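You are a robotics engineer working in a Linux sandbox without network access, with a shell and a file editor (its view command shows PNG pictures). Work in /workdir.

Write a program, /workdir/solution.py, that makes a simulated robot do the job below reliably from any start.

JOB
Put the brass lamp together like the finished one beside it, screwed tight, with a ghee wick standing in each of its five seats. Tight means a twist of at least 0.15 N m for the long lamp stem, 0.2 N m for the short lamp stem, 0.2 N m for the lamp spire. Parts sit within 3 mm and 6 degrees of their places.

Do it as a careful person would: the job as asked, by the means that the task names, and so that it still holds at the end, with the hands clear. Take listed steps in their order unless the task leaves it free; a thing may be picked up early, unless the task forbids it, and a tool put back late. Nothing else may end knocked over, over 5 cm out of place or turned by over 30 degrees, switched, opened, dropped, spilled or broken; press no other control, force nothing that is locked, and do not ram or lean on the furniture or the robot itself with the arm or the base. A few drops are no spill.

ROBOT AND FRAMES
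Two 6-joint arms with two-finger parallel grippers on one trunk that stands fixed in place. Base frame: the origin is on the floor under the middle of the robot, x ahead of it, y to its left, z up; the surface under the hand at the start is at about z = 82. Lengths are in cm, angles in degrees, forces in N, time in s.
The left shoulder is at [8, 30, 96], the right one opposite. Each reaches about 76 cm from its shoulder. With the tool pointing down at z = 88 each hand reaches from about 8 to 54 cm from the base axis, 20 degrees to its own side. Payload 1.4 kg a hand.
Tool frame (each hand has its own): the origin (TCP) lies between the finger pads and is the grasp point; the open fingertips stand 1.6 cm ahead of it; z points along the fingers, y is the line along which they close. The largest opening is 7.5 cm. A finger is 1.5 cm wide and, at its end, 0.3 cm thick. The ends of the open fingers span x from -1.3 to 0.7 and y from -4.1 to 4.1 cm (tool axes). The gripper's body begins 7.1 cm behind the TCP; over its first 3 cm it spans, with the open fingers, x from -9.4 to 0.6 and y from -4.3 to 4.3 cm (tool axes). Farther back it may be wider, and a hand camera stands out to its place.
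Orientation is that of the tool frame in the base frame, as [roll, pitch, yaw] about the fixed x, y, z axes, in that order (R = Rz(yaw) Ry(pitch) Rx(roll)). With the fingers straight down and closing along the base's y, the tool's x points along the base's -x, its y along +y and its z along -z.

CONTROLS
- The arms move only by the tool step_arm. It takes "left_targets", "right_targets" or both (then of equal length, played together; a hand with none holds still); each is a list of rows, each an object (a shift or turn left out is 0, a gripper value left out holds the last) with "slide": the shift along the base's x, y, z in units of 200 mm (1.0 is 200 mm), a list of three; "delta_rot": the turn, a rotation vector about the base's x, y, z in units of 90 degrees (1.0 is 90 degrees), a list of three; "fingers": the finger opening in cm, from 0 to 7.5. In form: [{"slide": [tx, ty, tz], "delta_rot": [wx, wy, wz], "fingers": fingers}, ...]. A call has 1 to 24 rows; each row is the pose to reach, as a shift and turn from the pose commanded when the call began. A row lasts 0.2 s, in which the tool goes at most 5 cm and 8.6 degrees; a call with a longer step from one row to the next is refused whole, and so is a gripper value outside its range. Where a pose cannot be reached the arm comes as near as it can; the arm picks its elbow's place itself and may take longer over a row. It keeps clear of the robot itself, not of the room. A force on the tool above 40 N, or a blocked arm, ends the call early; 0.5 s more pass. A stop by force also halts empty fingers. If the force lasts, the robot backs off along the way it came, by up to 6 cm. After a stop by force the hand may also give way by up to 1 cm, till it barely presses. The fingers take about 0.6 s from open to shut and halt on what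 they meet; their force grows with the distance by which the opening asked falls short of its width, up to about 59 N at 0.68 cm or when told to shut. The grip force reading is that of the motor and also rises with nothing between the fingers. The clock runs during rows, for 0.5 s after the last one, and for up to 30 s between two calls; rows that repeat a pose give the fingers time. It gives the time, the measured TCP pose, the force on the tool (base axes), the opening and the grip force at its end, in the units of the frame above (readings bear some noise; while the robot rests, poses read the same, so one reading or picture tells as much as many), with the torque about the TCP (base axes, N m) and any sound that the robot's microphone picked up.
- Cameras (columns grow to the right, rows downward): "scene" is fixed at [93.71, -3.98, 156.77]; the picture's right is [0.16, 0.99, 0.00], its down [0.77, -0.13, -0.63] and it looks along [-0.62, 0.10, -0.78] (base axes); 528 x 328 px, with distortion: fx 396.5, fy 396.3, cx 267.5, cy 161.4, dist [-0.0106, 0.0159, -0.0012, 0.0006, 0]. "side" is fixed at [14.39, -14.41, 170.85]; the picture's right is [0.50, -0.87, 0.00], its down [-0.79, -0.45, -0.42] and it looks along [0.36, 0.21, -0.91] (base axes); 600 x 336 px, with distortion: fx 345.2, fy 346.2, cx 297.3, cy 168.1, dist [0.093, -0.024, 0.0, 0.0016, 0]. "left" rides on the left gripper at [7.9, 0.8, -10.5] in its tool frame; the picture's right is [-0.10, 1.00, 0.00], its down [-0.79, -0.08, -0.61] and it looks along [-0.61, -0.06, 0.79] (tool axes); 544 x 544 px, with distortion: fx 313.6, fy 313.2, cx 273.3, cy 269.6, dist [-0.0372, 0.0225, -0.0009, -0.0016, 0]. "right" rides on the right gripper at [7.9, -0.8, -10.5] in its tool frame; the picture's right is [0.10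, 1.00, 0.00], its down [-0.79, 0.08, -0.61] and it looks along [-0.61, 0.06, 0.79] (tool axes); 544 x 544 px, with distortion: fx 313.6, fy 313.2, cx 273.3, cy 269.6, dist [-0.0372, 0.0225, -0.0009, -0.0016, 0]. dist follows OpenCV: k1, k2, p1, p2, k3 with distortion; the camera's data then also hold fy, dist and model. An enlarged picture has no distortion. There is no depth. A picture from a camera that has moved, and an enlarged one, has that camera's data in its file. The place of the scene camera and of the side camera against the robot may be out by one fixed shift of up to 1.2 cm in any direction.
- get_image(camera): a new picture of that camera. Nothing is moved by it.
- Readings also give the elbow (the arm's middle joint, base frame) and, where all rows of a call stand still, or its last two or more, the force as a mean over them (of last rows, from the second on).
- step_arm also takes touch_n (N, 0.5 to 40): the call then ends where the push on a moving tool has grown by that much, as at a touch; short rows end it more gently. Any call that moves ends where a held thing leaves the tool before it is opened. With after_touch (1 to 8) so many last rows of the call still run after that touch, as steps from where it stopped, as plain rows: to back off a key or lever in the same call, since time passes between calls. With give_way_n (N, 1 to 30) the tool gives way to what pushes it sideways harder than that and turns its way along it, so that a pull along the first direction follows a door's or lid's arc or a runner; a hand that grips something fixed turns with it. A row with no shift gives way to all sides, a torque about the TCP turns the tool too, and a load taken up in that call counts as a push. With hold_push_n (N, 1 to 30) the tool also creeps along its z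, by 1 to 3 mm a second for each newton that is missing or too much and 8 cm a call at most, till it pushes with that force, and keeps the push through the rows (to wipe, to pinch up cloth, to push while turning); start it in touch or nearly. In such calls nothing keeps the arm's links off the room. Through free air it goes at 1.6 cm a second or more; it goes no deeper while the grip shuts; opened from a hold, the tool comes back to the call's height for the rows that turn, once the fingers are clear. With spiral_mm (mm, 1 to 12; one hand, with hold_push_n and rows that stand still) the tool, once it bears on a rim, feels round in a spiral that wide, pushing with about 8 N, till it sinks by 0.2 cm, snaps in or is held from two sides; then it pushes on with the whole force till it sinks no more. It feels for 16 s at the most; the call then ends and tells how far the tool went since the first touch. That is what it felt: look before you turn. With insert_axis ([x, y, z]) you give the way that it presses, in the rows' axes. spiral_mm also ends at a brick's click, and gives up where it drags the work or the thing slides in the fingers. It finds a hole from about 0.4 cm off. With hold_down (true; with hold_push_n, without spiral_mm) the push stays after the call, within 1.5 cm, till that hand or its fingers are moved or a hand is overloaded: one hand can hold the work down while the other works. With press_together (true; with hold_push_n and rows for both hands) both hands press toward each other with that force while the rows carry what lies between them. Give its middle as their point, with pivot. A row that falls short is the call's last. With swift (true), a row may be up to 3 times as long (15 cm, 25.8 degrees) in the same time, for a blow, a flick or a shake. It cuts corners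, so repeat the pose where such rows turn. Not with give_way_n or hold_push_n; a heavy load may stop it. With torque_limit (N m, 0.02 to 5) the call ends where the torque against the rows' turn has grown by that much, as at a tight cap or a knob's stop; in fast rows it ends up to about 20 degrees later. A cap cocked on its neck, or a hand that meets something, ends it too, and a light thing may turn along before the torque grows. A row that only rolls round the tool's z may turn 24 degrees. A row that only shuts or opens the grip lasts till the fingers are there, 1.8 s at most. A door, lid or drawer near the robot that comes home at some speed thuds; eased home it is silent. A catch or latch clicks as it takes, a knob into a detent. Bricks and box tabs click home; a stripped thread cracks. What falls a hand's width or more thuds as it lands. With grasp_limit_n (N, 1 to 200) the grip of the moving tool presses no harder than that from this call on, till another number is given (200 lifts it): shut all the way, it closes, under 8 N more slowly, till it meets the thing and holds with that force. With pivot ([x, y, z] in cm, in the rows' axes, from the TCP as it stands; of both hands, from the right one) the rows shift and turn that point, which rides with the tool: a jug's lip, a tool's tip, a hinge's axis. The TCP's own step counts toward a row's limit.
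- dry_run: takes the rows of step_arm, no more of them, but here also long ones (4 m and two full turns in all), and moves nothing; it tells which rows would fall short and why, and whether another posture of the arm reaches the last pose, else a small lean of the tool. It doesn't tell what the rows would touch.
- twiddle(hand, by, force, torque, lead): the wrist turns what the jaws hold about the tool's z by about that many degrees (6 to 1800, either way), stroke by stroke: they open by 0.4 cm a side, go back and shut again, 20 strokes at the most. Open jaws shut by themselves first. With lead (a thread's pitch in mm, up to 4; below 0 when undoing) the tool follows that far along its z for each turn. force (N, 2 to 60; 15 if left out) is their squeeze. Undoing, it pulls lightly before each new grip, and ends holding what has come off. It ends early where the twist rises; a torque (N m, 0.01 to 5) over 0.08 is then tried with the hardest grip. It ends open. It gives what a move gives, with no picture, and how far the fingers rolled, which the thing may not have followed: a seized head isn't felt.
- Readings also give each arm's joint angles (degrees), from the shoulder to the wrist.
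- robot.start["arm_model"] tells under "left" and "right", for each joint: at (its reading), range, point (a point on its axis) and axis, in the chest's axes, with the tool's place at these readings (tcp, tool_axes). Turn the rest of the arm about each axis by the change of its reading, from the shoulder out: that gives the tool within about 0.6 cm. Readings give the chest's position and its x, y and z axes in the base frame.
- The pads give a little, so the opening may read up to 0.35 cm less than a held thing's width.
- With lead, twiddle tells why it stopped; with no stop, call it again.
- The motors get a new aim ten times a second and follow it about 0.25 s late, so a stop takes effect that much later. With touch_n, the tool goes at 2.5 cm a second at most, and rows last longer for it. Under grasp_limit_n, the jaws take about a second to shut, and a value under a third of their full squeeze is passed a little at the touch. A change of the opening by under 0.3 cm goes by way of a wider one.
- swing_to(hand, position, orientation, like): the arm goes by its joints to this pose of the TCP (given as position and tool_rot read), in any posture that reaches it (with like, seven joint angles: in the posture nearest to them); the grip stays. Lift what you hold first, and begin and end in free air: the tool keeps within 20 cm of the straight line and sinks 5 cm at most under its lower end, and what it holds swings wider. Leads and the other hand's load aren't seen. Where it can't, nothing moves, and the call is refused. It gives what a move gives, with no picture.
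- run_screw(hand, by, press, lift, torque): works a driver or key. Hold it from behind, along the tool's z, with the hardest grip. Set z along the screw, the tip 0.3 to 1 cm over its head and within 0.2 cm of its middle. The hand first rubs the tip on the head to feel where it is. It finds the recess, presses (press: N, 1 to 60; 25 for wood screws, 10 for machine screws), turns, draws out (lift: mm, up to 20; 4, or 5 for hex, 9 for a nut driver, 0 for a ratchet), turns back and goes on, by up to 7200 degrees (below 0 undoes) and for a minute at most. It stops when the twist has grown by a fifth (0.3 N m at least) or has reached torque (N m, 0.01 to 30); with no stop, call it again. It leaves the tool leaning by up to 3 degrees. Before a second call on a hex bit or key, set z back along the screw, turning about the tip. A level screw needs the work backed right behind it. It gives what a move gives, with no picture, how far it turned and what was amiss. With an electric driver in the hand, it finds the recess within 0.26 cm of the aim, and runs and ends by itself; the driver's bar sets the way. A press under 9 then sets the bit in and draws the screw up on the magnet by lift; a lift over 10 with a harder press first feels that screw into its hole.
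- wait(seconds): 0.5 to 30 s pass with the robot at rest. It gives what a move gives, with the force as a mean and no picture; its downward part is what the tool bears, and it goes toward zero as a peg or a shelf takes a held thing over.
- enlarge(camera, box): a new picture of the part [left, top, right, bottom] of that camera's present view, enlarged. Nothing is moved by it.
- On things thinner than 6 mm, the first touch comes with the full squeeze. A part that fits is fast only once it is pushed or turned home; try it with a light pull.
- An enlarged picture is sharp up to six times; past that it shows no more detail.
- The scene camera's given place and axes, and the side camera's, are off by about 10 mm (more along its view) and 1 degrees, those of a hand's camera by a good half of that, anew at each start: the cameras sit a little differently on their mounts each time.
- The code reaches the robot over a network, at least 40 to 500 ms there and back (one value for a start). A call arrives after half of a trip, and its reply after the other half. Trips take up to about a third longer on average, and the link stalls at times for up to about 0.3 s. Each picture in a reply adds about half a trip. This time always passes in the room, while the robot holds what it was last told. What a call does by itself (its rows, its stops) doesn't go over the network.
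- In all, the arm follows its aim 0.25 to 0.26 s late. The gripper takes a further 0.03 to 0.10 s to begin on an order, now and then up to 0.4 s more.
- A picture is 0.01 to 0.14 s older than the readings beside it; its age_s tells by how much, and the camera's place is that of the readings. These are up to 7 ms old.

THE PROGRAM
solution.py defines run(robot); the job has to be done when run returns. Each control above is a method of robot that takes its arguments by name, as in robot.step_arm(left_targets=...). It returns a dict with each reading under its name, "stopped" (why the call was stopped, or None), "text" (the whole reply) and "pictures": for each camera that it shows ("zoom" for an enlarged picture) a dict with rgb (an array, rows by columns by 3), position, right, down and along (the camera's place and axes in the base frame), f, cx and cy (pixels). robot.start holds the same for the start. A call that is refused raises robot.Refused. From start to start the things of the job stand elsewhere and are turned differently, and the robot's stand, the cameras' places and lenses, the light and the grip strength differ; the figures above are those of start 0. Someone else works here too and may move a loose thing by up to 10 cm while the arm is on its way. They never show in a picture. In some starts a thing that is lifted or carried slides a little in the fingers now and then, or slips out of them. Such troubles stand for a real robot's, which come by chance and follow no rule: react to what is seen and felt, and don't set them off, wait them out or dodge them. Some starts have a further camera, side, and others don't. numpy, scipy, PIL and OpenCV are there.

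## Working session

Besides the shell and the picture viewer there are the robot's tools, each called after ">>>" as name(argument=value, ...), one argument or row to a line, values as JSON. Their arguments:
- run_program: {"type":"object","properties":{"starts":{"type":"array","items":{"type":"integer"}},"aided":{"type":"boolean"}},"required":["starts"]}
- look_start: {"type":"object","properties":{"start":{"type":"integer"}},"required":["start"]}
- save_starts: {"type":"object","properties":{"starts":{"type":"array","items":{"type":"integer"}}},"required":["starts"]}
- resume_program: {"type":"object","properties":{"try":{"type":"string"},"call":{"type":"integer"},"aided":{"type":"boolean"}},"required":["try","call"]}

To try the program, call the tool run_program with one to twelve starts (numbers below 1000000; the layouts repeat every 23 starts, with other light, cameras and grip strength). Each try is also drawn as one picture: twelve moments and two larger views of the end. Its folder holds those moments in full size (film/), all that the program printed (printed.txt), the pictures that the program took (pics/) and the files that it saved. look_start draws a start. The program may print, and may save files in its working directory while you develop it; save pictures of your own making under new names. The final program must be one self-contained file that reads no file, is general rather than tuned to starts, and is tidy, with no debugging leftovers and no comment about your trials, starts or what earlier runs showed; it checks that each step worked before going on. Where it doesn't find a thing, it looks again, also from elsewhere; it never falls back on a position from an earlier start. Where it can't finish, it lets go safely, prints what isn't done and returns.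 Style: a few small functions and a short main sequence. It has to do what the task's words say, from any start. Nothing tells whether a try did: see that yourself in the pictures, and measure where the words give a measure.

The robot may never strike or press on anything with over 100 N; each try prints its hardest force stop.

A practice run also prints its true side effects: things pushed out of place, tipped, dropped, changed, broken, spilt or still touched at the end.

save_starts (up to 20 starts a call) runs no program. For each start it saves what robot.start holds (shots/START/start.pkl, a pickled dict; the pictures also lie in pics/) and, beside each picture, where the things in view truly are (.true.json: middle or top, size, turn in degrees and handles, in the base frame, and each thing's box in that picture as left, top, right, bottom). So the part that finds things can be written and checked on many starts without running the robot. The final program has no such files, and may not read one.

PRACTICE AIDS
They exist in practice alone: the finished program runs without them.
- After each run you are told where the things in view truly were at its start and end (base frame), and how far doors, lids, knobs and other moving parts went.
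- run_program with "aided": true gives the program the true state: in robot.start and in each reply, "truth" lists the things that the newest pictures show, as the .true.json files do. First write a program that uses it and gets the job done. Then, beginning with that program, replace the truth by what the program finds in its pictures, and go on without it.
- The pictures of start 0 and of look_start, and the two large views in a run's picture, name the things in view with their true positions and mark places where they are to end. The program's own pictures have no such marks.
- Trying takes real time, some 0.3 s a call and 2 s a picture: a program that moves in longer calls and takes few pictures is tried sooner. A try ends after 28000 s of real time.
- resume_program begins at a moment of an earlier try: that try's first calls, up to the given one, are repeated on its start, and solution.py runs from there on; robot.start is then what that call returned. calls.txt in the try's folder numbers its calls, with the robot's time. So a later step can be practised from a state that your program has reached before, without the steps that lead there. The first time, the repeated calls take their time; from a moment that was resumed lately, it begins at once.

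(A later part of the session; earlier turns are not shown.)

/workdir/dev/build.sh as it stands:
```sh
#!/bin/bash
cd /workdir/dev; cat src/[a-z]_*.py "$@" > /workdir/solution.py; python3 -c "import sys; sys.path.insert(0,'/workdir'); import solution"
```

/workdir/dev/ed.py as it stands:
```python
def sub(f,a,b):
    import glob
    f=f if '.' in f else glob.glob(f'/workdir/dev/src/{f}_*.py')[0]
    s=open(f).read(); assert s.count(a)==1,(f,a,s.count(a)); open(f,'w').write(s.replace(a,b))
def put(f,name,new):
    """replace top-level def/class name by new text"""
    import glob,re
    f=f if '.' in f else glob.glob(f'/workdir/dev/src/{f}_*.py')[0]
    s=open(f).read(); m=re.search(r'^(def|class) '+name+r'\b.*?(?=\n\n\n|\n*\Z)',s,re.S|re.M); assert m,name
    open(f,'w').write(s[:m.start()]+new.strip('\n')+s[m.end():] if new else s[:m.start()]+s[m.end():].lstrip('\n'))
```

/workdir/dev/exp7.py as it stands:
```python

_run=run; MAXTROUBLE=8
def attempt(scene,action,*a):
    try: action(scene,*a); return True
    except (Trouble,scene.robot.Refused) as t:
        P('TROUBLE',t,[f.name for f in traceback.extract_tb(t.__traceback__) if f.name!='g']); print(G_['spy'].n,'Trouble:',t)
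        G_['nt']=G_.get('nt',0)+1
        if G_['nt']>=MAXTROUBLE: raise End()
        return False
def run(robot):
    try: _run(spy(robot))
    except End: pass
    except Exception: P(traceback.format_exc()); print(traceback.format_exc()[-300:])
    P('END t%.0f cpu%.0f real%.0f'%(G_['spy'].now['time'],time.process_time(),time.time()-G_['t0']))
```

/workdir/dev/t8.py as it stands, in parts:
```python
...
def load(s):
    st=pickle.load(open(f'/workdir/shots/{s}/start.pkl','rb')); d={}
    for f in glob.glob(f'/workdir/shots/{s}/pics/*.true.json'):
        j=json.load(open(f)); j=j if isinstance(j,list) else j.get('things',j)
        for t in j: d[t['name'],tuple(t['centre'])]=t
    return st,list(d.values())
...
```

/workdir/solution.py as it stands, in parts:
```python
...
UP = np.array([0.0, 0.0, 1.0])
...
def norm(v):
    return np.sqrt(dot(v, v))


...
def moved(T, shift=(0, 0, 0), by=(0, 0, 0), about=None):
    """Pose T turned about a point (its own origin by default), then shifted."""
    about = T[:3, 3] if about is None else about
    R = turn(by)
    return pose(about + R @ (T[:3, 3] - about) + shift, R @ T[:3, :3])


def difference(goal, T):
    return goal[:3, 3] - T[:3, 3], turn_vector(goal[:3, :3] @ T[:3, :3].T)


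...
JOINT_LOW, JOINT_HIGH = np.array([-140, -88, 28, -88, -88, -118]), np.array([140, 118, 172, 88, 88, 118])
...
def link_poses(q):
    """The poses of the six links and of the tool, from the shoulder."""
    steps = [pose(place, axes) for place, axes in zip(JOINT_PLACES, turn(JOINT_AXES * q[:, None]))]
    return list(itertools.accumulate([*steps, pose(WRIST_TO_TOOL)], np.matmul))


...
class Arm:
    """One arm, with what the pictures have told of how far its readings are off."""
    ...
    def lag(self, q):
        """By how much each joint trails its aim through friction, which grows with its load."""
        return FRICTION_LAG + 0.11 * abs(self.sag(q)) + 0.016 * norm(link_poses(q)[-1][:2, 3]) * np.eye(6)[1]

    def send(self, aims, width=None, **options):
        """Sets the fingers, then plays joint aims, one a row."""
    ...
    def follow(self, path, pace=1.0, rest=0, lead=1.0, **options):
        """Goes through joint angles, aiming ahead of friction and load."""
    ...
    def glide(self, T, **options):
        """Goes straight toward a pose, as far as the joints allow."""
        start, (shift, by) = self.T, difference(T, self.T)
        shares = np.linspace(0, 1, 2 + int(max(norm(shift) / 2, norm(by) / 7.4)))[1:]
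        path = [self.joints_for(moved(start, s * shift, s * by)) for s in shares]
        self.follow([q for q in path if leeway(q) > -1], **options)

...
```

```bash
cd /workdir/dev && python3 - <<'E'
from ed import sub
sub('d','''    def follow(self, path, pace=1.0, rest=0, lead=1.0, **options):
        """Goes through joint angles, aiming ahead of friction and load."""''','''    def follow(self, path, pace=1.0, rest=0, lead=1.0, ease_off=False, **options):
        """Goes through joint angles, aiming ahead of friction and load; with ease_off, at last of the load alone."""''')
sub('d','''        self.send(aims[1:] + aims[-1:] * rest, **options)
''','''        self.send(aims[1:] + aims[-1:] * rest + [aims[-1] - lead * sense * self.lag(reached)] * ease_off, **options)
''')
sub('d','''    def dip(self, depth):''','''    def rise(self, height):
        self.glide(moved(self.T, height * UP), pace=0.3, rest=2, ease_off=True)

    def dip(self, depth):''')
sub('h','arm.glide(moved(arm.T, 2 * UP), pace=0.3)','arm.rise(2)')
sub('h','arm.glide(moved(arm.T, ((above - arm.T)[2, 3] + 1) * UP), pace=0.3)','arm.rise((above - arm.T)[2, 3] + 1)')
E
./build.sh dbg.py dbg2.py exp7.py && python3 - <<'E'
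import sys; sys.path.insert(0,'/workdir')
from solution import *
rng=np.random.default_rng(0); a=Arm.__new__(Arm); a.lift=6.5; m=[]
for _ in range(3000):
    q=rng.uniform(JOINT_LOW,JOINT_HIGH); s=rng.choice([-1,1],6)
    m.append([norm(x) for x in difference(link_poses(q)[-1],link_poses(q-s*a.lag(q))[-1])])
print(np.max(m,0))
E
```

```text
[3.52 4.  ]
```

>>> run_program(
  starts=[207,55,140,141,148,139],
  aided=true,
)

```text
start 207: the program ran to its end; ended at 1702 s after 923 calls; force stops 0; side effects: none; picture: runs/032_start207/film.png
truly, at the start (base frame, cm): lamp foot middle [54.4, 23.5, 84.2], turned 71.0 degrees; lamp collar middle [52.5, -14.0, 83.6], turned -90.0 degrees; oil dish middle [55.9, -2.2, 84.2], turned -70.0 degrees; ghee wick middle [39.0, 11.6, 83.6], turned -46.0 degrees; ghee wick middle [39.7, 1.7, 84.5], turned -69.0 degrees; ghee wick middle [42.4, -3.1, 84.5], turned 118.0 degrees; ghee wick middle [42.6, -11.3, 84.5], turned 125.0 degrees; ghee wick middle [39.0, -18.2, 84.5], turned -35.0 degrees; long lamp stem middle [60.1, -17.9, 87.7], turned 178.0 degrees; short lamp stem middle [39.0, 21.5, 86.3], turned 31.0 degrees; lamp spire middle [34.6, 1.9, 85.5], turned -158.0 degrees; finished brass lamp middle [53.3, 43.1, 95.1], turned -101.0 degrees; onion middle [53.0, -53.0, 85.9], turned -90.0 degrees; lamp board middle [51.5, -6.0, 82.4], turned -90.0 degrees; ginger root middle [46.0, -59.0, 83.4], turned -10.0 degrees; garlic bulb middle [56.0, -60.0, 84.6], turned -50.0 degrees
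truly, at the end (base frame, cm): lamp foot middle [55.5, 22.3, 84.2], turned 149.0 degrees; lamp collar middle [55.5, 22.2, 93.0], turned 157.0 degrees; oil dish middle [56.2, 22.2, 99.8], turned 88.0 degrees; ghee wick middle [57.1, 26.7, 100.8], turned -29.0 degrees; ghee wick middle [52.0, 25.1, 100.8], turned -60.0 degrees; ghee wick middle [51.6, 19.7, 100.8], turned -169.0 degrees; ghee wick middle [56.8, 17.9, 100.8], turned 178.0 degrees; ghee wick middle [60.2, 22.0, 100.8], turned -128.0 degrees; long lamp stem middle [55.5, 22.3, 90.1], turned -44.0 degrees; short lamp stem middle [55.5, 22.3, 98.0], turned -107.0 degrees; lamp spire middle [55.5, 22.3, 104.6], turned -29.0 degrees; finished brass lamp middle [53.3, 43.1, 95.1], turned -101.0 degrees; lamp board middle [51.5, -6.0, 82.4], turned -90.0 degrees; onion middle [53.0, -53.0, 85.9], turned -90.0 degrees; ginger root middle [46.0, -59.0, 83.4], turned -10.0 degrees
truly, parts that move: right burner knob turns from 0 (shut) to 180 (open) degrees: 0 at the start, 0 to 0 on the way, 0 at the end; lighter button slides from 0 (shut) to 14 (open) mm: -0 at the start, -0 to -0 on the way, -0 at the end; left burner knob turns from 0 (shut) to 180 (open) degrees: 0 at the start, 0 to 0 on the way, 0 at the end; left store cupboard door turns from 0 (shut) to 108 (open) degrees: 0 at the start, 0 to 0 on the way, 0 at the end; right store cupboard door turns from 0 (shut) to 108 (open) degrees: 0 at the start, 0 to 0 on the way, 0 at the end
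The long stem is tight, at a twist of 0.41 N m.
The short stem is tight, at a twist of 0.38 N m.
The spire is tight, at a twist of 0.51 N m.
The lamp is put together and its wicks are set.

start 55: the program ran to its end; ended at 1888 s after 1093 calls; force stops 0; side effects: none; picture: runs/032_start55/film.png
truly, at the start (base frame, cm): lamp foot middle [54.7, 23.3, 84.2], turned 128.0 degrees; lamp collar middle [52.5, -9.0, 83.6], turned -90.0 degrees; oil dish middle [55.9, 2.8, 84.2], turned -70.0 degrees; ghee wick middle [40.9, 19.4, 83.6], turned -98.0 degrees; ghee wick middle [34.9, 6.0, 83.1], turned 91.0 degrees; ghee wick middle [34.7, -0.8, 83.6], turned -51.0 degrees; ghee wick middle [41.0, -9.1, 84.5], turned -62.0 degrees; ghee wick middle [42.4, -16.9, 82.8], turned -26.0 degrees; long lamp stem middle [61.5, -9.8, 87.7], turned -90.0 degrees; short lamp stem middle [40.1, 28.0, 86.3], turned -175.0 degrees; lamp spire middle [42.5, 7.9, 86.4], turned -96.0 degrees; finished brass lamp middle [49.5, 43.2, 95.1], turned -115.0 degrees; onion middle [53.0, -48.0, 85.9], turned -90.0 degrees; ginger root middle [46.0, -54.0, 83.4], turned -10.0 degrees; garlic bulb middle [56.0, -55.0, 84.6], turned -50.0 degrees; lamp board middle [51.5, -1.0, 82.4], turned -90.0 degrees
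truly, at the end (base frame, cm): lamp foot middle [54.9, 23.4, 84.2], turned 66.0 degrees; lamp collar middle [54.9, 23.3, 93.0], turned 133.0 degrees; oil dish middle [55.5, 23.3, 99.8], turned 83.0 degrees; ghee wick middle [59.4, 22.8, 100.8], turned -170.0 degrees; ghee wick middle [50.9, 21.1, 100.8], turned -146.0 degrees; ghee wick middle [56.9, 27.6, 100.8], turned -38.0 degrees; ghee wick middle [51.6, 26.6, 100.8], turned -48.0 degrees; ghee wick middle [55.9, 18.8, 100.8], turned 152.0 degrees; long lamp stem middle [54.9, 23.4, 90.1], turned -93.0 degrees; short lamp stem middle [54.9, 23.4, 98.0], turned 16.0 degrees; lamp spire middle [54.9, 23.4, 104.6], turned 26.0 degrees; finished brass lamp middle [49.5, 43.2, 95.1], turned -115.0 degrees; onion middle [53.0, -48.0, 85.9], turned -90.0 degrees; ginger root middle [46.0, -54.0, 83.4], turned -10.0 degrees; lamp board middle [51.5, -1.0, 82.4], turned -90.0 degrees
truly, parts that move: right burner knob turns from 0 (shut) to 180 (open) degrees: 0 at the start, 0 to 0 on the way, 0 at the end; left store cupboard door turns from 0 (shut) to 108 (open) degrees: 0 at the start, 0 to 0 on the way, 0 at the end; lighter button slides from 0 (shut) to 14 (open) mm: -0 at the start, -0 to -0 on the way, -0 at the end; left burner knob turns from 0 (shut) to 180 (open) degrees: 0 at the start, 0 to 0 on the way, 0 at the end; right store cupboard door turns from 0 (shut) to 108 (open) degrees: 0 at the start, 0 to 0 on the way, 0 at the end
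The long stem is tight, at a twist of 0.42 N m.
The short stem is tight, at a twist of 0.43 N m.
The spire is tight, at a twist of 0.55 N m.
987 Trouble: the wick has moved
The lamp is put together and its wicks are set.

start 140: the program ran to its end; ended at 1708 s after 992 calls; force stops 0; side effects: none; picture: runs/032_start140/film.png
truly, at the start (base frame, cm): lamp foot middle [35.3, 20.4, 84.2], turned -75.0 degrees; lamp collar middle [50.1, -13.1, 83.6], turned -92.0 degrees; oil dish middle [53.8, -1.4, 84.2], turned -72.0 degrees; ghee wick middle [38.2, 5.3, 84.5], turned -92.0 degrees; ghee wick middle [38.0, 0.3, 84.5], turned -92.0 degrees; ghee wick middle [37.9, -4.7, 84.5], turned -92.0 degrees; ghee wick middle [38.7, -10.8, 84.5], turned -68.0 degrees; ghee wick middle [52.1, -24.5, 83.6], turned 167.0 degrees; long lamp stem middle [43.2, -17.1, 87.7], turned -105.0 degrees; short lamp stem middle [43.8, -5.4, 87.2], turned -92.0 degrees; lamp spire middle [44.1, 3.1, 86.4], turned -92.0 degrees; finished brass lamp middle [44.2, 44.6, 95.1], turned -117.0 degrees; onion middle [48.0, -53.0, 85.9], turned -90.0 degrees; lamp board middle [49.4, -5.1, 82.4], turned -92.0 degrees; ginger root middle [41.0, -59.0, 83.4], turned -10.0 degrees; milk pan middle [70.0, -34.0, 86.9], turned -110.0 degrees
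truly, at the end (base frame, cm): lamp foot middle [37.2, 20.7, 84.2], turned -16.0 degrees; lamp collar middle [37.2, 20.7, 93.0], turned -98.0 degrees; oil dish middle [37.3, 20.1, 99.8], turned 9.0 degrees; ghee wick middle [33.0, 18.7, 100.8], turned -63.0 degrees; ghee wick middle [41.8, 19.9, 100.8], turned 154.0 degrees; ghee wick middle [34.1, 24.0, 100.8], turned -83.0 degrees; ghee wick middle [39.4, 24.8, 100.8], turned -36.0 degrees; ghee wick middle [38.1, 16.2, 100.8], turned -111.0 degrees; long lamp stem middle [37.2, 20.7, 90.1], turned -20.0 degrees; short lamp stem middle [37.2, 20.7, 98.0], turned -120.0 degrees; lamp spire middle [37.2, 20.7, 104.6], turned -66.0 degrees; finished brass lamp middle [44.2, 44.6, 95.1], turned -117.0 degrees; lamp board middle [49.4, -5.1, 82.4], turned -92.0 degrees; onion middle [48.0, -53.0, 85.9], turned -90.0 degrees; ginger root middle [41.0, -59.0, 83.4], turned -10.0 degrees
truly, parts that move: right burner knob turns from 0 (shut) to 180 (open) degrees: 0 at the start, 0 to 0 on the way, 0 at the end; right store cupboard door turns from 0 (shut) to 108 (open) degrees: 0 at the start, 0 to 0 on the way, 0 at the end; left burner knob turns from 0 (shut) to 180 (open) degrees: 0 at the start, 0 to 0 on the way, 0 at the end; lighter button slides from 0 (shut) to 14 (open) mm: -0 at the start, -0 to -0 on the way, -0 at the end; left store cupboard door turns from 0 (shut) to 108 (open) degrees: 0 at the start, 0 to 0 on the way, 0 at the end
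The long stem is tight, at a twist of 0.43 N m.
302 Trouble: the short stem slipped
The short stem is tight, at a twist of 0.53 N m.
The spire is tight, at a twist of 0.54 N m.
The lamp is put together and its wicks are set.

start 141: the program ran to its end; ended at 2586 s after 1337 calls; force stops 0; side effects: none; picture: runs/032_start141/film.png
truly, at the start (base frame, cm): lamp foot middle [53.4, 27.0, 84.2], turned 113.0 degrees; lamp collar middle [52.5, -9.0, 83.6], turned -90.0 degrees; oil dish middle [58.2, 5.8, 84.2], turned -9.0 degrees; ghee wick middle [41.1, 11.3, 84.5], turned -130.0 degrees; ghee wick middle [40.0, 4.0, 84.5], turned -90.0 degrees; ghee wick middle [44.4, 2.2, 84.5], turned 68.0 degrees; ghee wick middle [34.1, -4.4, 82.8], turned 140.0 degrees; ghee wick middle [46.2, -21.2, 83.6], turned -103.0 degrees; long lamp stem middle [73.9, -6.3, 83.6], turned 44.0 degrees; short lamp stem middle [41.4, 23.2, 86.3], turned -5.0 degrees; lamp spire middle [39.2, 16.5, 85.5], turned -146.0 degrees; onion middle [53.0, -48.0, 85.9], turned -90.0 degrees; finished brass lamp middle [54.7, 50.0, 95.1], turned -79.0 degrees; ginger root middle [46.0, -54.0, 83.4], turned -10.0 degrees; garlic bulb middle [56.0, -55.0, 84.6], turned -50.0 degrees; lamp board middle [51.5, -1.0, 82.4], turned -90.0 degrees
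truly, at the end (base frame, cm): lamp foot middle [53.6, 28.1, 84.2], turned 119.0 degrees; lamp collar middle [53.6, 28.1, 93.0], turned 160.0 degrees; oil dish middle [53.0, 28.5, 99.8], turned -122.0 degrees; ghee wick middle [58.2, 28.3, 100.8], turned 178.0 degrees; ghee wick middle [54.7, 32.5, 100.8], turned -95.0 degrees; ghee wick middle [49.9, 30.6, 100.8], turned 79.0 degrees; ghee wick middle [50.3, 25.1, 100.8], turned -117.0 degrees; ghee wick middle [55.5, 23.8, 100.8], turned -51.0 degrees; long lamp stem middle [53.6, 28.1, 90.1], turned 144.0 degrees; short lamp stem middle [53.6, 28.1, 98.0], turned -177.0 degrees; lamp spire middle [53.6, 28.1, 104.6], turned 85.0 degrees; finished brass lamp middle [54.7, 50.0, 95.1], turned -79.0 degrees; onion middle [53.0, -48.0, 85.9], turned -90.0 degrees; ginger root middle [46.0, -54.0, 83.4], turned -10.0 degrees; lamp board middle [51.5, -1.0, 82.4], turned -90.0 degrees
truly, parts that move: right burner knob turns from 0 (shut) to 180 (open) degrees: 0 at the start, 0 to 0 on the way, 0 at the end; right store cupboard door turns from 0 (shut) to 108 (open) degrees: 0 at the start, 0 to 0 on the way, 0 at the end; left store cupboard door turns from 0 (shut) to 108 (open) degrees: 0 at the start, 0 to 0 on the way, 0 at the end; left burner knob turns from 0 (shut) to 180 (open) degrees: 0 at the start, 0 to 0 on the way, 0 at the end; lighter button slides from 0 (shut) to 14 (open) mm: -0 at the start, -0 to -0 on the way, -0 at the end
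48 Trouble: the long stem could not be gripped where it was
92 Trouble: the long stem could not be gripped where it was
138 Trouble: the long stem could not be gripped where it was
183 Trouble: the long stem could not be gripped where it was
226 Trouble: the long stem could not be gripped where it was
309 Trouble: the long stem has moved
The long stem is tight, at a twist of 0.42 N m.
The short stem is tight, at a twist of 0.34 N m.
The spire is tight, at a twist of 0.48 N m.
The lamp is put together and its wicks are set.

start 148: the program ran to its end; ended at 1701 s after 983 calls; force stops 0; side effects: none; picture: runs/032_start148/film.png
truly, at the start (base frame, cm): lamp foot middle [54.8, 21.3, 84.2], turned -101.0 degrees; lamp collar middle [51.4, -12.2, 83.6], turned -89.0 degrees; oil dish middle [52.2, 2.0, 84.2], turned 5.0 degrees; ghee wick middle [37.1, 6.7, 84.5], turned -138.0 degrees; ghee wick middle [30.2, 8.8, 83.6], turned -33.0 degrees; ghee wick middle [29.6, -7.5, 83.6], turned 84.0 degrees; ghee wick middle [39.6, -8.3, 84.5], turned 69.0 degrees; ghee wick middle [36.6, -23.4, 83.6], turned 41.0 degrees; long lamp stem middle [60.4, -12.8, 87.7], turned -89.0 degrees; short lamp stem middle [29.7, -14.8, 86.3], turned 157.0 degrees; lamp spire middle [43.6, 26.8, 85.5], turned 97.0 degrees; finished brass lamp middle [51.2, 39.7, 95.1], turned -78.0 degrees; onion middle [48.0, -53.0, 85.9], turned -90.0 degrees; lamp board middle [50.2, -4.2, 82.4], turned -89.0 degrees; ginger root middle [41.0, -59.0, 83.4], turned -10.0 degrees; garlic bulb middle [51.0, -60.0, 84.6], turned -50.0 degrees
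truly, at the end (base frame, cm): lamp foot middle [55.2, 20.5, 84.2], turned 38.0 degrees; lamp collar middle [55.2, 20.4, 93.0], turned -117.0 degrees; oil dish middle [55.5, 21.2, 99.8], turned 152.0 degrees; ghee wick middle [51.2, 18.6, 100.8], turned -81.0 degrees; ghee wick middle [57.5, 24.7, 100.8], turned 4.0 degrees; ghee wick middle [59.8, 19.7, 100.8], turned 45.0 degrees; ghee wick middle [55.8, 16.0, 100.8], turned 119.0 degrees; ghee wick middle [52.1, 23.8, 100.8], turned 59.0 degrees; long lamp stem middle [55.2, 20.5, 90.1], turned 127.0 degrees; short lamp stem middle [55.2, 20.5, 98.0], turned 136.0 degrees; lamp spire middle [55.2, 20.5, 104.6], turned -167.0 degrees; finished brass lamp middle [50.1, 38.8, 95.1], turned -80.0 degrees; lamp board middle [50.2, -4.2, 82.4], turned -89.0 degrees; onion middle [48.0, -53.0, 85.9], turned -90.0 degrees; ginger root middle [41.0, -59.0, 83.4], turned -10.0 degrees
truly, parts that move: right burner knob turns from 0 (shut) to 180 (open) degrees: 0 at the start, 0 to 0 on the way, 0 at the end; left store cupboard door turns from 0 (shut) to 108 (open) degrees: 0 at the start, 0 to 0 on the way, 0 at the end; lighter button slides from 0 (shut) to 14 (open) mm: -0 at the start, -0 to -0 on the way, -0 at the end; left burner knob turns from 0 (shut) to 180 (open) degrees: 0 at the start, 0 to 0 on the way, 0 at the end; right store cupboard door turns from 0 (shut) to 108 (open) degrees: 0 at the start, 0 to 0 on the way, 0 at the end
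The long stem is tight, at a twist of 0.42 N m.
The short stem is tight, at a twist of 0.38 N m.
The spire is tight, at a twist of 0.54 N m.
The lamp is put together and its wicks are set.

start 139: the program ran to its end; ended at 1614 s after 947 calls; force stops 0; side effects: none; picture: runs/032_start139/film.png
truly, at the start (base frame, cm): lamp foot middle [43.1, 27.1, 84.2], turned 31.0 degrees; lamp collar middle [42.5, -9.0, 83.6], turned -90.0 degrees; oil dish middle [45.9, 2.8, 84.2], turned -70.0 degrees; ghee wick middle [31.6, 8.0, 84.5], turned -125.0 degrees; ghee wick middle [30.0, 4.0, 84.5], turned -90.0 degrees; ghee wick middle [24.4, -0.9, 82.8], turned -70.0 degrees; ghee wick middle [32.2, -7.2, 84.5], turned -117.0 degrees; ghee wick middle [42.9, -17.5, 83.6], turned -73.0 degrees; long lamp stem middle [51.5, -9.8, 87.7], turned -90.0 degrees; short lamp stem middle [23.8, 6.2, 86.3], turned -31.0 degrees; lamp spire middle [29.2, 16.9, 85.5], turned 87.0 degrees; onion middle [43.0, -48.0, 85.9], turned -90.0 degrees; finished brass lamp middle [41.7, 50.0, 95.1], turned -65.0 degrees; ginger root middle [36.0, -54.0, 83.4], turned -10.0 degrees; milk pan middle [65.0, -29.0, 86.9], turned -110.0 degrees; lamp board middle [41.5, -1.0, 82.4], turned -90.0 degrees
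truly, at the end (base frame, cm): lamp foot middle [43.4, 27.9, 84.2], turned -35.0 degrees; lamp collar middle [43.5, 27.9, 93.0], turned -152.0 degrees; oil dish middle [44.1, 27.9, 99.8], turned 96.0 degrees; ghee wick middle [48.0, 28.2, 100.8], turned -170.0 degrees; ghee wick middle [40.1, 24.9, 100.8], turned -17.0 degrees; ghee wick middle [45.4, 23.7, 100.8], turned 127.0 degrees; ghee wick middle [44.5, 32.4, 100.8], turned -69.0 degrees; ghee wick middle [39.6, 30.3, 100.8], turned -49.0 degrees; long lamp stem middle [43.4, 27.9, 90.1], turned -119.0 degrees; short lamp stem middle [43.4, 27.9, 98.0], turned -146.0 degrees; lamp spire middle [43.4, 27.9, 104.6], turned -111.0 degrees; finished brass lamp middle [41.7, 50.0, 95.1], turned -65.0 degrees; onion middle [43.0, -48.0, 85.9], turned -90.0 degrees; lamp board middle [41.5, -1.0, 82.4], turned -90.0 degrees; ginger root middle [36.0, -54.0, 83.4], turned -10.0 degrees; milk pan middle [65.0, -29.0, 86.9], turned -110.0 degrees
truly, parts that move: right burner knob turns from 0 (shut) to 180 (open) degrees: 0 at the start, 0 to 0 on the way, 0 at the end; left burner knob turns from 0 (shut) to 180 (open) degrees: 0 at the start, 0 to 0 on the way, 0 at the end; lighter button slides from 0 (shut) to 14 (open) mm: -0 at the start, -0 to -0 on the way, -0 at the end; left store cupboard door turns from 0 (shut) to 108 (open) degrees: 0 at the start, 0 to 0 on the way, 0 at the end; right store cupboard door turns from 0 (shut) to 108 (open) degrees: 0 at the start, 0 to 0 on the way, 0 at the end
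The long stem is tight, at a twist of 0.44 N m.
The short stem is tight, at a twist of 0.39 N m.
The spire is tight, at a twist of 0.54 N m.
852 Trouble: the wick could not be gripped where it was
The lamp is put together and its wicks are set.
```

```bash
cd /workdir/dev && ./build.sh && cp /workdir/solution.py final2.py; cat tc.py lg.sh; cat > t36.py <<'E'
import sys,pickle,glob,numpy as np
for f in sorted(sum([glob.glob(f'/workdir/runs/{p}*/rec.pkl') for p in sys.argv[1:]],[])):
    F=open(f,'rb'); i=-1; last={}; o=[]
    try:
        while 1:
            n,k,a=pickle.load(F); i+=1
            for t in a.get('truth') or []:
                if t['name'] in('finished brass lamp','lamp board'):
                    v=(t['centre'],t['yaw'],t['tilt'])
                    if t['name'] in last and last[t['name']][1]!=v: o.append((t['name'][:8],last[t['name']][0],i,v))
                    last[t['name']]=(i,v)
    except EOFError: pass
    if o: print(f.split('/')[3],o[:12])
E
python3 t36.py 032 027 025 023
```

```text
# tc.py run a b kind [minz]: calls with truth
import sys,pickle
run,a,b=sys.argv[1],int(sys.argv[2]),int(sys.argv[3]); kinds=sys.argv[4].split(','); zmin=float(sys.argv[5]) if len(sys.argv)>5 else 0
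f=open(f'/workdir/runs/{run}/rec.pkl','rb')
for i in range(b+1):
    try: n,k,r=pickle.load(f)
    except EOFError: break
    if i<a or n!='step_arm': continue
    h='left' if 'left_targets' in k else 'right'; rows=k[h+'_targets']
    print(i,h[0],len(rows),rows[0].get('fingers',''),'to',[round(20*x,1) for x in rows[-1]['slide']],r[h+'_position'],'w',r[h+'_width'],r[h+'_grasp_force'],'F',r[h+'_contact_force'],'M',r[h+'_moment'][2],*[f"{t['centre']}t{t['tilt']}" for t in r.get('truth') or [] if any(x in t['name'] for x in kinds) and t['centre'][2]>zmin],'STOP' if r['stopped'] else '')
#!/bin/bash
# lg.sh run from to
awk -v a=$2 -v b=$3 'match($0,/^\[[0-9]+\]/){n=substr($0,2,RLENGTH-2)+0} n>=a&&n<=b' /workdir/runs/$1/log.txt | sed -E 's/\| lamp m([0-9\/]+) d[0-9.]+ (\[[^]]*\]) tilt[0-9.]+( e\[[^]]*\])?( dt-?[0-9]+)?/| L m\1 \2\3/; s/look (.) tip [0-9.]+ [0-9.]+ /\1/; s/ trim\[.*//; s/ +/ /g' | cut -c1-${4:-190}
023_start51 [('finished', 9, 10, ([51.0, 39.8, 95.1], -73.0, 0)), ('finished', 10, 11, ([48.3, 43.3, 96.1], -90.0, 24)), ('finished', 11, 12, ([48.0, 37.5, 95.3], -101.0, 2)), ('finished', 12, 13, ([48.5, 37.5, 95.1], -101.0, 0)), ('finished', 13, 14, ([48.5, 37.7, 95.1], -101.0, 0)), ('finished', 14, 15, ([48.6, 37.6, 95.1], -101.0, 0)), ('finished', 15, 16, ([48.5, 37.6, 95.1], -101.0, 0))]
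032_start148 [('finished', 9, 10, ([51.0, 39.6, 95.5], -79.0, 5)), ('finished', 10, 11, ([50.1, 38.8, 95.1], -80.0, 0))]
```

```bash
cd /workdir/runs; grep -E "roll|TROUBLE|carry_out" 032_start141/log.txt | cut -c1-220 | head -40; grep -E "roll|TROUBLE" 032_start139/log.txt | cut -c1-260
```

```text
[39] STATE roll t90 cpu86 real238
[39] roll long stem [([73.9, -6.3, 83.6], 44.0, 97, 80.4)]
[48]   -> roll long stem [([72.0, -9.1, 83.6], -114.0, 97, 80.7)]
[48] TROUBLE the long stem could not be gripped where it was ['attempt', 'assemble', 'mount', 'bring']
[84] STATE roll t209 cpu151 real396
[84] roll long stem [([72.0, -9.1, 83.6], -114.0, 97, 80.7)]
[92]   -> roll long stem [([71.6, -10.0, 83.6], -116.0, 97, 80.7)]
[92] TROUBLE the long stem could not be gripped where it was ['attempt', 'assemble', 'mount', 'bring']
[130] STATE roll t329 cpu210 real539
[130] roll long stem [([71.6, -10.0, 83.6], -116.0, 97, 80.7)]
[138]   -> roll long stem [([70.9, -11.9, 83.6], -140.0, 97, 80.7)]
[138] TROUBLE the long stem could not be gripped where it was ['attempt', 'assemble', 'mount', 'bring']
[174] STATE roll t444 cpu271 real703
[174] roll long stem [([70.9, -11.9, 83.6], -140.0, 97, 80.7)]
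[183]   -> roll long stem [([70.5, -12.8, 83.6], 87.0, 97, 80.7)]
[183] TROUBLE the long stem could not be gripped where it was ['attempt', 'assemble', 'mount', 'bring']
[218] STATE roll t559 cpu330 real844
[218] roll long stem [([70.5, -12.8, 83.6], 87.0, 97, 80.7)]
[226]   -> roll long stem [([69.5, -13.6, 83.7], 72.0, 98, 80.4)]
[226] TROUBLE the long stem could not be gripped where it was ['attempt', 'assemble', 'mount', 'bring']
[264] carry_out collar right take[ 1.6  24.24 36.   36.  ] leave[ 1.6  29.68 36.   36.  ] to [44.96 -6.48 82.9 ] tilt0
[284] carry_out long stem right take[  0.43  -7.64  48.   146.34] leave[  0.72  89.53  44.   142.34] to [ 44.91 -17.91  84.4 ] tilt98
[307] carry_out long stem right take[  0.99  92.24  24.   150.08] leave[  1.55  20.53  24.   150.08] to [ 41.24 -15.5   87.91] tilt126
[309] TROUBLE the long stem has moved ['attempt', 'assemble', 'mount', 'bring', 'carry_out', 'pick_up', 'reach_for']
[344] carry_out long stem left take[  0.69 -87.57  44.   -40.29] leave[   0.63 -159.17  -40.    -40.  ] to [41.   -0.44 82.9 ] tilt0
[369] carry_out long stem left take[  1.48 -78.4   36.    36.  ] leave[ 1.6  -2.71 36.   36.  ] to [53.58 28.66 85.8 ] tilt0
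[618] carry_out collar left take[  1.6  -43.72  36.    36.  ] leave[ 1.6  -2.83 36.   36.  ] to [53.76 28.54 92.22] tilt0
[683] carry_out short stem left take[ 1.6  -9.94 36.   36.  ] leave[ 1.6  -2.97 36.   36.  ] to [54.15 28.41 94.34] tilt0
[880] carry_out dish left take[  1.6  -23.48  36.    36.  ] leave[ 1.57 -4.09 36.   36.  ] to [52.44 27.6  98.56] tilt0
[923] carry_out spire left take[  1.51 -39.36  44.    44.  ] leave[ 1.57 -4.16 44.   44.  ] to [ 52.69  27.52 101.78] tilt0
[1078] carry_out wick left take[  1.52 -27.33  56.    56.  ] leave[  0.6  -14.75  56.    56.  ] to [54.92 33.64 99.22] tilt0
[1141] carry_out wick left take[  1.52 -36.82  56.    56.  ] leave[  0.61 -41.09  56.    56.  ] to [54.62 34.18 99.22] tilt0
[1177] carry_out wick left take[  1.57 -35.29  44.    44.  ] leave[  1.24 -25.16  44.    44.  ] to [49.98 32.29 99.22] tilt0
[1208] carry_out wick right take[  1.03  -8.24  48.   -68.17] leave[  0.98 144.74 -40.   -40.  ] to [40.   -3.44 82.9 ] tilt0
[1231] carry_out wick left take[  1.54 -45.8   52.    52.  ] leave[ 1.21 39.69 52.   52.  ] to [50.33 26.8  99.22] tilt0
[1263] carry_out wick left take[  1.48 -33.38  52.    52.  ] leave[ 0.59 20.93 52.   52.  ] to [55.58 25.66 99.22] tilt0
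[843] STATE roll t1397 cpu425 real2096
[843] roll wick [([48.0, 28.2, 100.8], -170.0, 0, 99.2), ([40.1, 24.9, 100.8], -17.0, 0, 99.2), ([29.5, -9.0, 84.0], -142.0, 90, 82.5), ([44.5, 32.4, 100.8], -69.0, 0, 99.2), ([39.6, 30.3, 100.8], -49.0, 0, 99.2)]
[852]   -> roll wick [([48.0, 28.2, 100.8], -170.0, 0, 99.2), ([40.1, 24.9, 100.8], -17.0, 0, 99.2), ([34.4, -5.5, 83.9], -129.0, 90, 82.4), ([44.5, 32.4, 100.8], -69.0, 0, 99.2), ([39.6, 30.3, 100.8], -49.0, 0, 99.2)]
[852] TROUBLE the wick could not be gripped where it was ['attempt', 'assemble', 'set_wick', 'bring']
```

```bash
cd /workdir/dev && cat rp.py; python3 tc.py 032_start148 0 12 finished; grep -l leave_start t*.py; ls /workdir/runs/032_start148/pics | head -8; ls /workdir/runs/032_start148/film
```

```text
import sys; sys.path.insert(0,'/workdir')
import solution as S
from solution import *
os.makedirs('/tmp/rp',exist_ok=True); os.chdir('/tmp/rp'); open('log.txt','w')
def at(run,state,call=None):
    call=state if call is None else call
    r=Replay(run); r.i=call
    for n,k,a in r.log[:call+1]: r.start={**r.start,**a} if state is not None else r.start
    r=spy(r,call); sc=restore(r,f'/workdir/runs/{run}/state{state}.pkl') if state is not None else Scene(r)
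    for a in sc.arms: a.has_moved=state is not None
    return sc
10 l 6  to [0.0, -0.0, 9.6] [38.55, 29.3, 94.99] w 7.48 0.0 F [-7.3, 0.6, -17.9] M 0.0 [51.0, 39.6, 95.5]t5 
11 l 15 7.5 to [-12.3, -4.3, 7.3] [27.43, 25.7, 105.51] w 7.48 0.0 F [2.1, -0.1, 2.9] M 0.12 [50.1, 38.8, 95.1]t0 
12 l 1  to [-0.0, 0.1, 0.1] [27.41, 25.68, 105.5] w 7.48 0.1 F [-0.2, -0.5, -1.7] M 0.02 [50.1, 38.8, 95.1]t0 
t32.py
t33.py
tidy2.py
000_left.json
000_left.png
000_right.json
000_right.png
000_scene.json
000_scene.png
000_side.json
000_side.png
00_0s.png
01_70s.png
02_149s.png
03_219s.png
04_313s.png
05_440s.png
06_544s.png
07_752s.png
08_1033s.png
09_1276s.png
10_1497s.png
11_1701s.png
```

```bash
cd /workdir/dev && cat t32.py; echo -----; cat t33.py; python3 - <<'E'
import cv2,numpy as np
d='/workdir/runs/032_start148/pics/'
a=cv2.resize(cv2.imread(d+'000_scene.png'),None,fx=544/328,fy=544/328,interpolation=cv2.INTER_CUBIC); b=cv2.imread(d+'000_left.png')
cv2.imwrite('/workdir/pics/m.png',np.hstack([a,b]))
E
```

```text
from rp import *
from multiprocessing import Pool
import glob
def short_rec(f,n=12):
    out=[]; f=open(f,'rb')
    for _ in range(n):
        nm,k,a=pickle.load(f)
        for p in a['pictures'].values(): p['rgb']=cv2.imdecode(p['rgb'],1)
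        out.append((nm,k,a))
    return out
S.load_rec=short_rec
def one(run):
    sc=at(run,None,0)
    ov=sc.mosaic(); find_board(sc,ov); find_lost(sc,[ov],[s for s in STAGES if len(s)==2]); o=f'{run} L{int(run.split("start")[1])%23} lost {sc.lost}'
    truth=sc.robot.start['truth']; off=np.median([versus(t,truth)[0] for t in sc.things if t.kind!='lamp'],0); o+=f' off{off}'
    for a in sc.arms:
        n=len(sc.things); T0=a.T; t0=time.time(); look_under(sc,a); d=difference(a.T,T0)
        o+=f'\n   {a.name[0]} tip{d[0]}{d[1].round()} new'+str([(t.kind,(versus(t,truth)[0]-off).round(1)) for t in sc.things[n:]])
        def follow(path,**k):
            nonlocal o
            R=Room(sc,a); o+=f' step{(a.pose_at(path[-1])-a.T)[:3,3].round(1)} gap0 {R.gaps(a.q)[0]:.1f} min {min(R.gaps(q)[0] for q in path):.1f} lee{min(map(leeway,path)):.0f}'
        a.follow=follow; leave_start(sc,a); o+=f' t{time.time()-t0:.0f}'
    return o
if __name__=='__main__':
    runs=[os.path.basename(r) for p in sys.argv[1:] for r in sorted(glob.glob(f'/workdir/runs/{p}*')) if os.path.exists(r+'/rec.pkl')]
    for o in Pool(2).imap(one,runs): print(o,flush=True)
-----
import sys; sys.path.insert(0,'/workdir')
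from solution import *
import t8
for s in (3,5,7,8,9,10,15):
    sc=t8.world(s)
    for a in sc.arms: a.note(sc.robot.start)
    a=sc.left
    def follow(path,**k):
        print(s,a.T[:3,3])
        for q in [a.q]+path:
            L=a.links(q); g,l,t=min((min(s.distance(inner(l.T,t.skin())).min() for s,_ in l.pieces),l.kind,t.kind) for l in L for t in sc.things)
            print('   ',(a.pose_at(q)-a.T)[:3,3].round(1),round(g,1),l,t,round(leeway(q)))
    a.follow=follow; leave_start(sc,a)
```

View /workdir/pics/m.png

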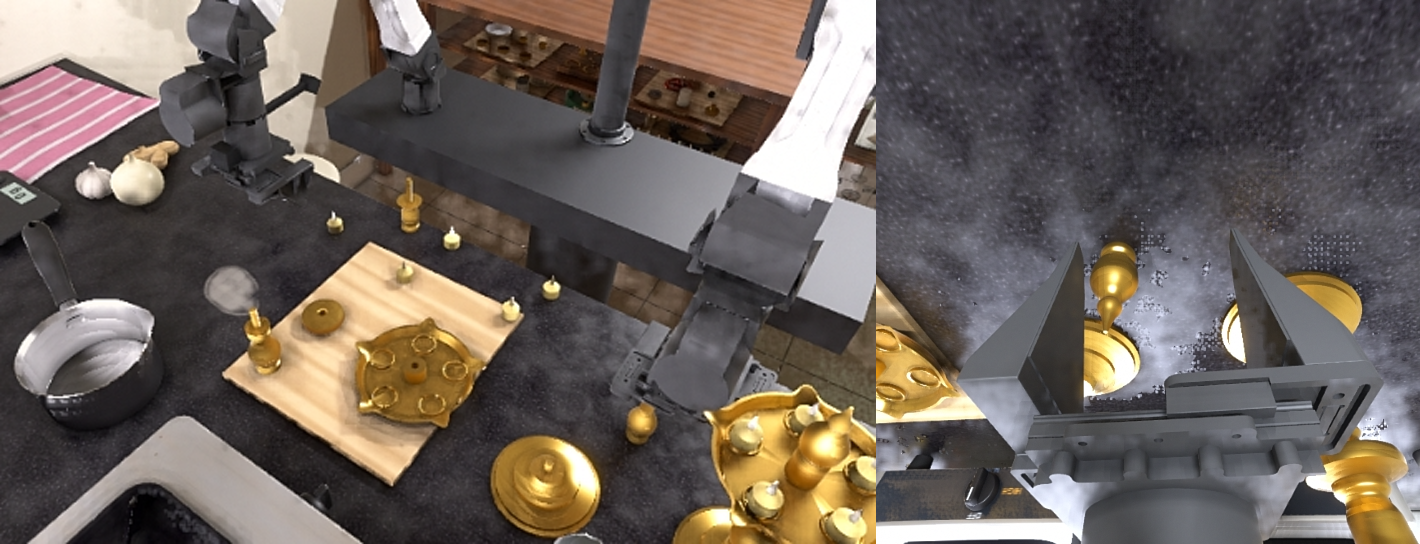

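```bash
cd /workdir/dev && ./build.sh dbg.py dbg2.py && OMP_NUM_THREADS=1 python3 t32.py 032_start148; OMP_NUM_THREADS=1 python3 t33.py 2>&1 | sed -n '/^10 /,/^15 /p'; cat t8.py | head -30
```

```text
032_start148 L10 lost ['finished lamp'] off[-0.89 -0.28  0.01]
   l tip[-1.75 -0.3   0.  ][-0. -0.  0.] new[] step[-0.  0.  9.] gap0 2.1 min 2.3 lee9 t2
   r tip[-0.73  0.32  0.  ][ 0.  0. -0.] new[] step[0. 0. 9.] gap0 2.4 min 2.5 lee8 t2
10 [39.72 30.31 88.37]
    [0. 0. 0.] 0.3 link finished lamp 28
    [-0.4 -0.8  0. ] 0.3 palm finished lamp 29
    [-0.9 -1.5  0.1] 0.7 palm finished lamp 29
    [-1.3 -2.3  0.1] 1.1 palm finished lamp 29
    [-1.8 -3.1  0.1] 1.3 link finished lamp 30
    [-2.2 -3.8  0.2] 1.7 link finished lamp 30
    [-2.7 -4.6  0.2] 2.7 link finished lamp 30
    [-3.1 -5.4  0.2] 3.2 finger finished lamp 30
    [-3.6 -6.2  0.3] 3.2 finger finished lamp 31
    [-4.  -6.9  0.3] 3.3 finger finished lamp 31
    [-4.  -6.9  2. ] 2.6 finger finished lamp 27
    [-4.  -6.9  3.8] 1.9 finger finished lamp 23
    [-4.  -6.9  5.5] 3.2 finger finished lamp 19
    [-4.  -6.9  7.3] 4.4 finger finished lamp 16
    [-4.  -6.9  9. ] 4.5 palm finished lamp 12
15 [39.77 30.02 88.38]
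import sys; sys.path.insert(0,'/workdir')
from solution import *
import json,glob
from multiprocessing import Pool
def load(s):
    st=pickle.load(open(f'/workdir/shots/{s}/start.pkl','rb')); d={}
    for f in glob.glob(f'/workdir/shots/{s}/pics/*.true.json'):
        j=json.load(open(f)); j=j if isinstance(j,list) else j.get('things',j)
        for t in j: d[t['name'],tuple(t['centre'])]=t
    return st,list(d.values())
class R: pass
def world(s):
    r=R(); r.start,truth=load(s); sc=Scene(r); th=truth_things(truth)
    for t in truth:
        if t['name'] in NAMES and t['tilt']>0:
            p=np.array([*t['centre'][:2],82.]); th.append(at_rest(Thing(NAMES[t['name']],pose()),turn((t['yaw']-90)*UP)@turn([0,t['tilt'],0]),p))
    sc.things=[t for t in th if t.kind!='board']; sc.board=([t for t in th if t.kind=='board']+[Thing('board',pose([41.5,-1,82]))])[0]
    sc.all('foot')[0].kind='lamp'
    pts=np.vstack([t.place for t in sc.things]+[sc.board.skin()])[:,:2]
    sc.zone=Block([(x,y,z) for x,y in pts for z in (0,200)])
    for a in sc.arms: a.q=a.joints_for(reach_pose(a,15*a.side,20,101,-65*a.side,28))
    return sc
def one(s):
    sc=world(s); t0=time.time(); o=f'{s}: r{norm((sc.lamp.place-sc.left.shoulder[:3,3])[:2]):.0f} d{norm(sc.lamp.place-sc.all("finished lamp")[0].place):.0f} '
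    def bring(th,place,rise):
        nonlocal o
        goal=th.placed(sc.lamp.T@pose(place)); o+='| '+th.kind[:2]+' '
        for k in range(4):
            m=next_move(sc,th,goal,rise)
            if not m.ease: o+='FAIL '; break
```

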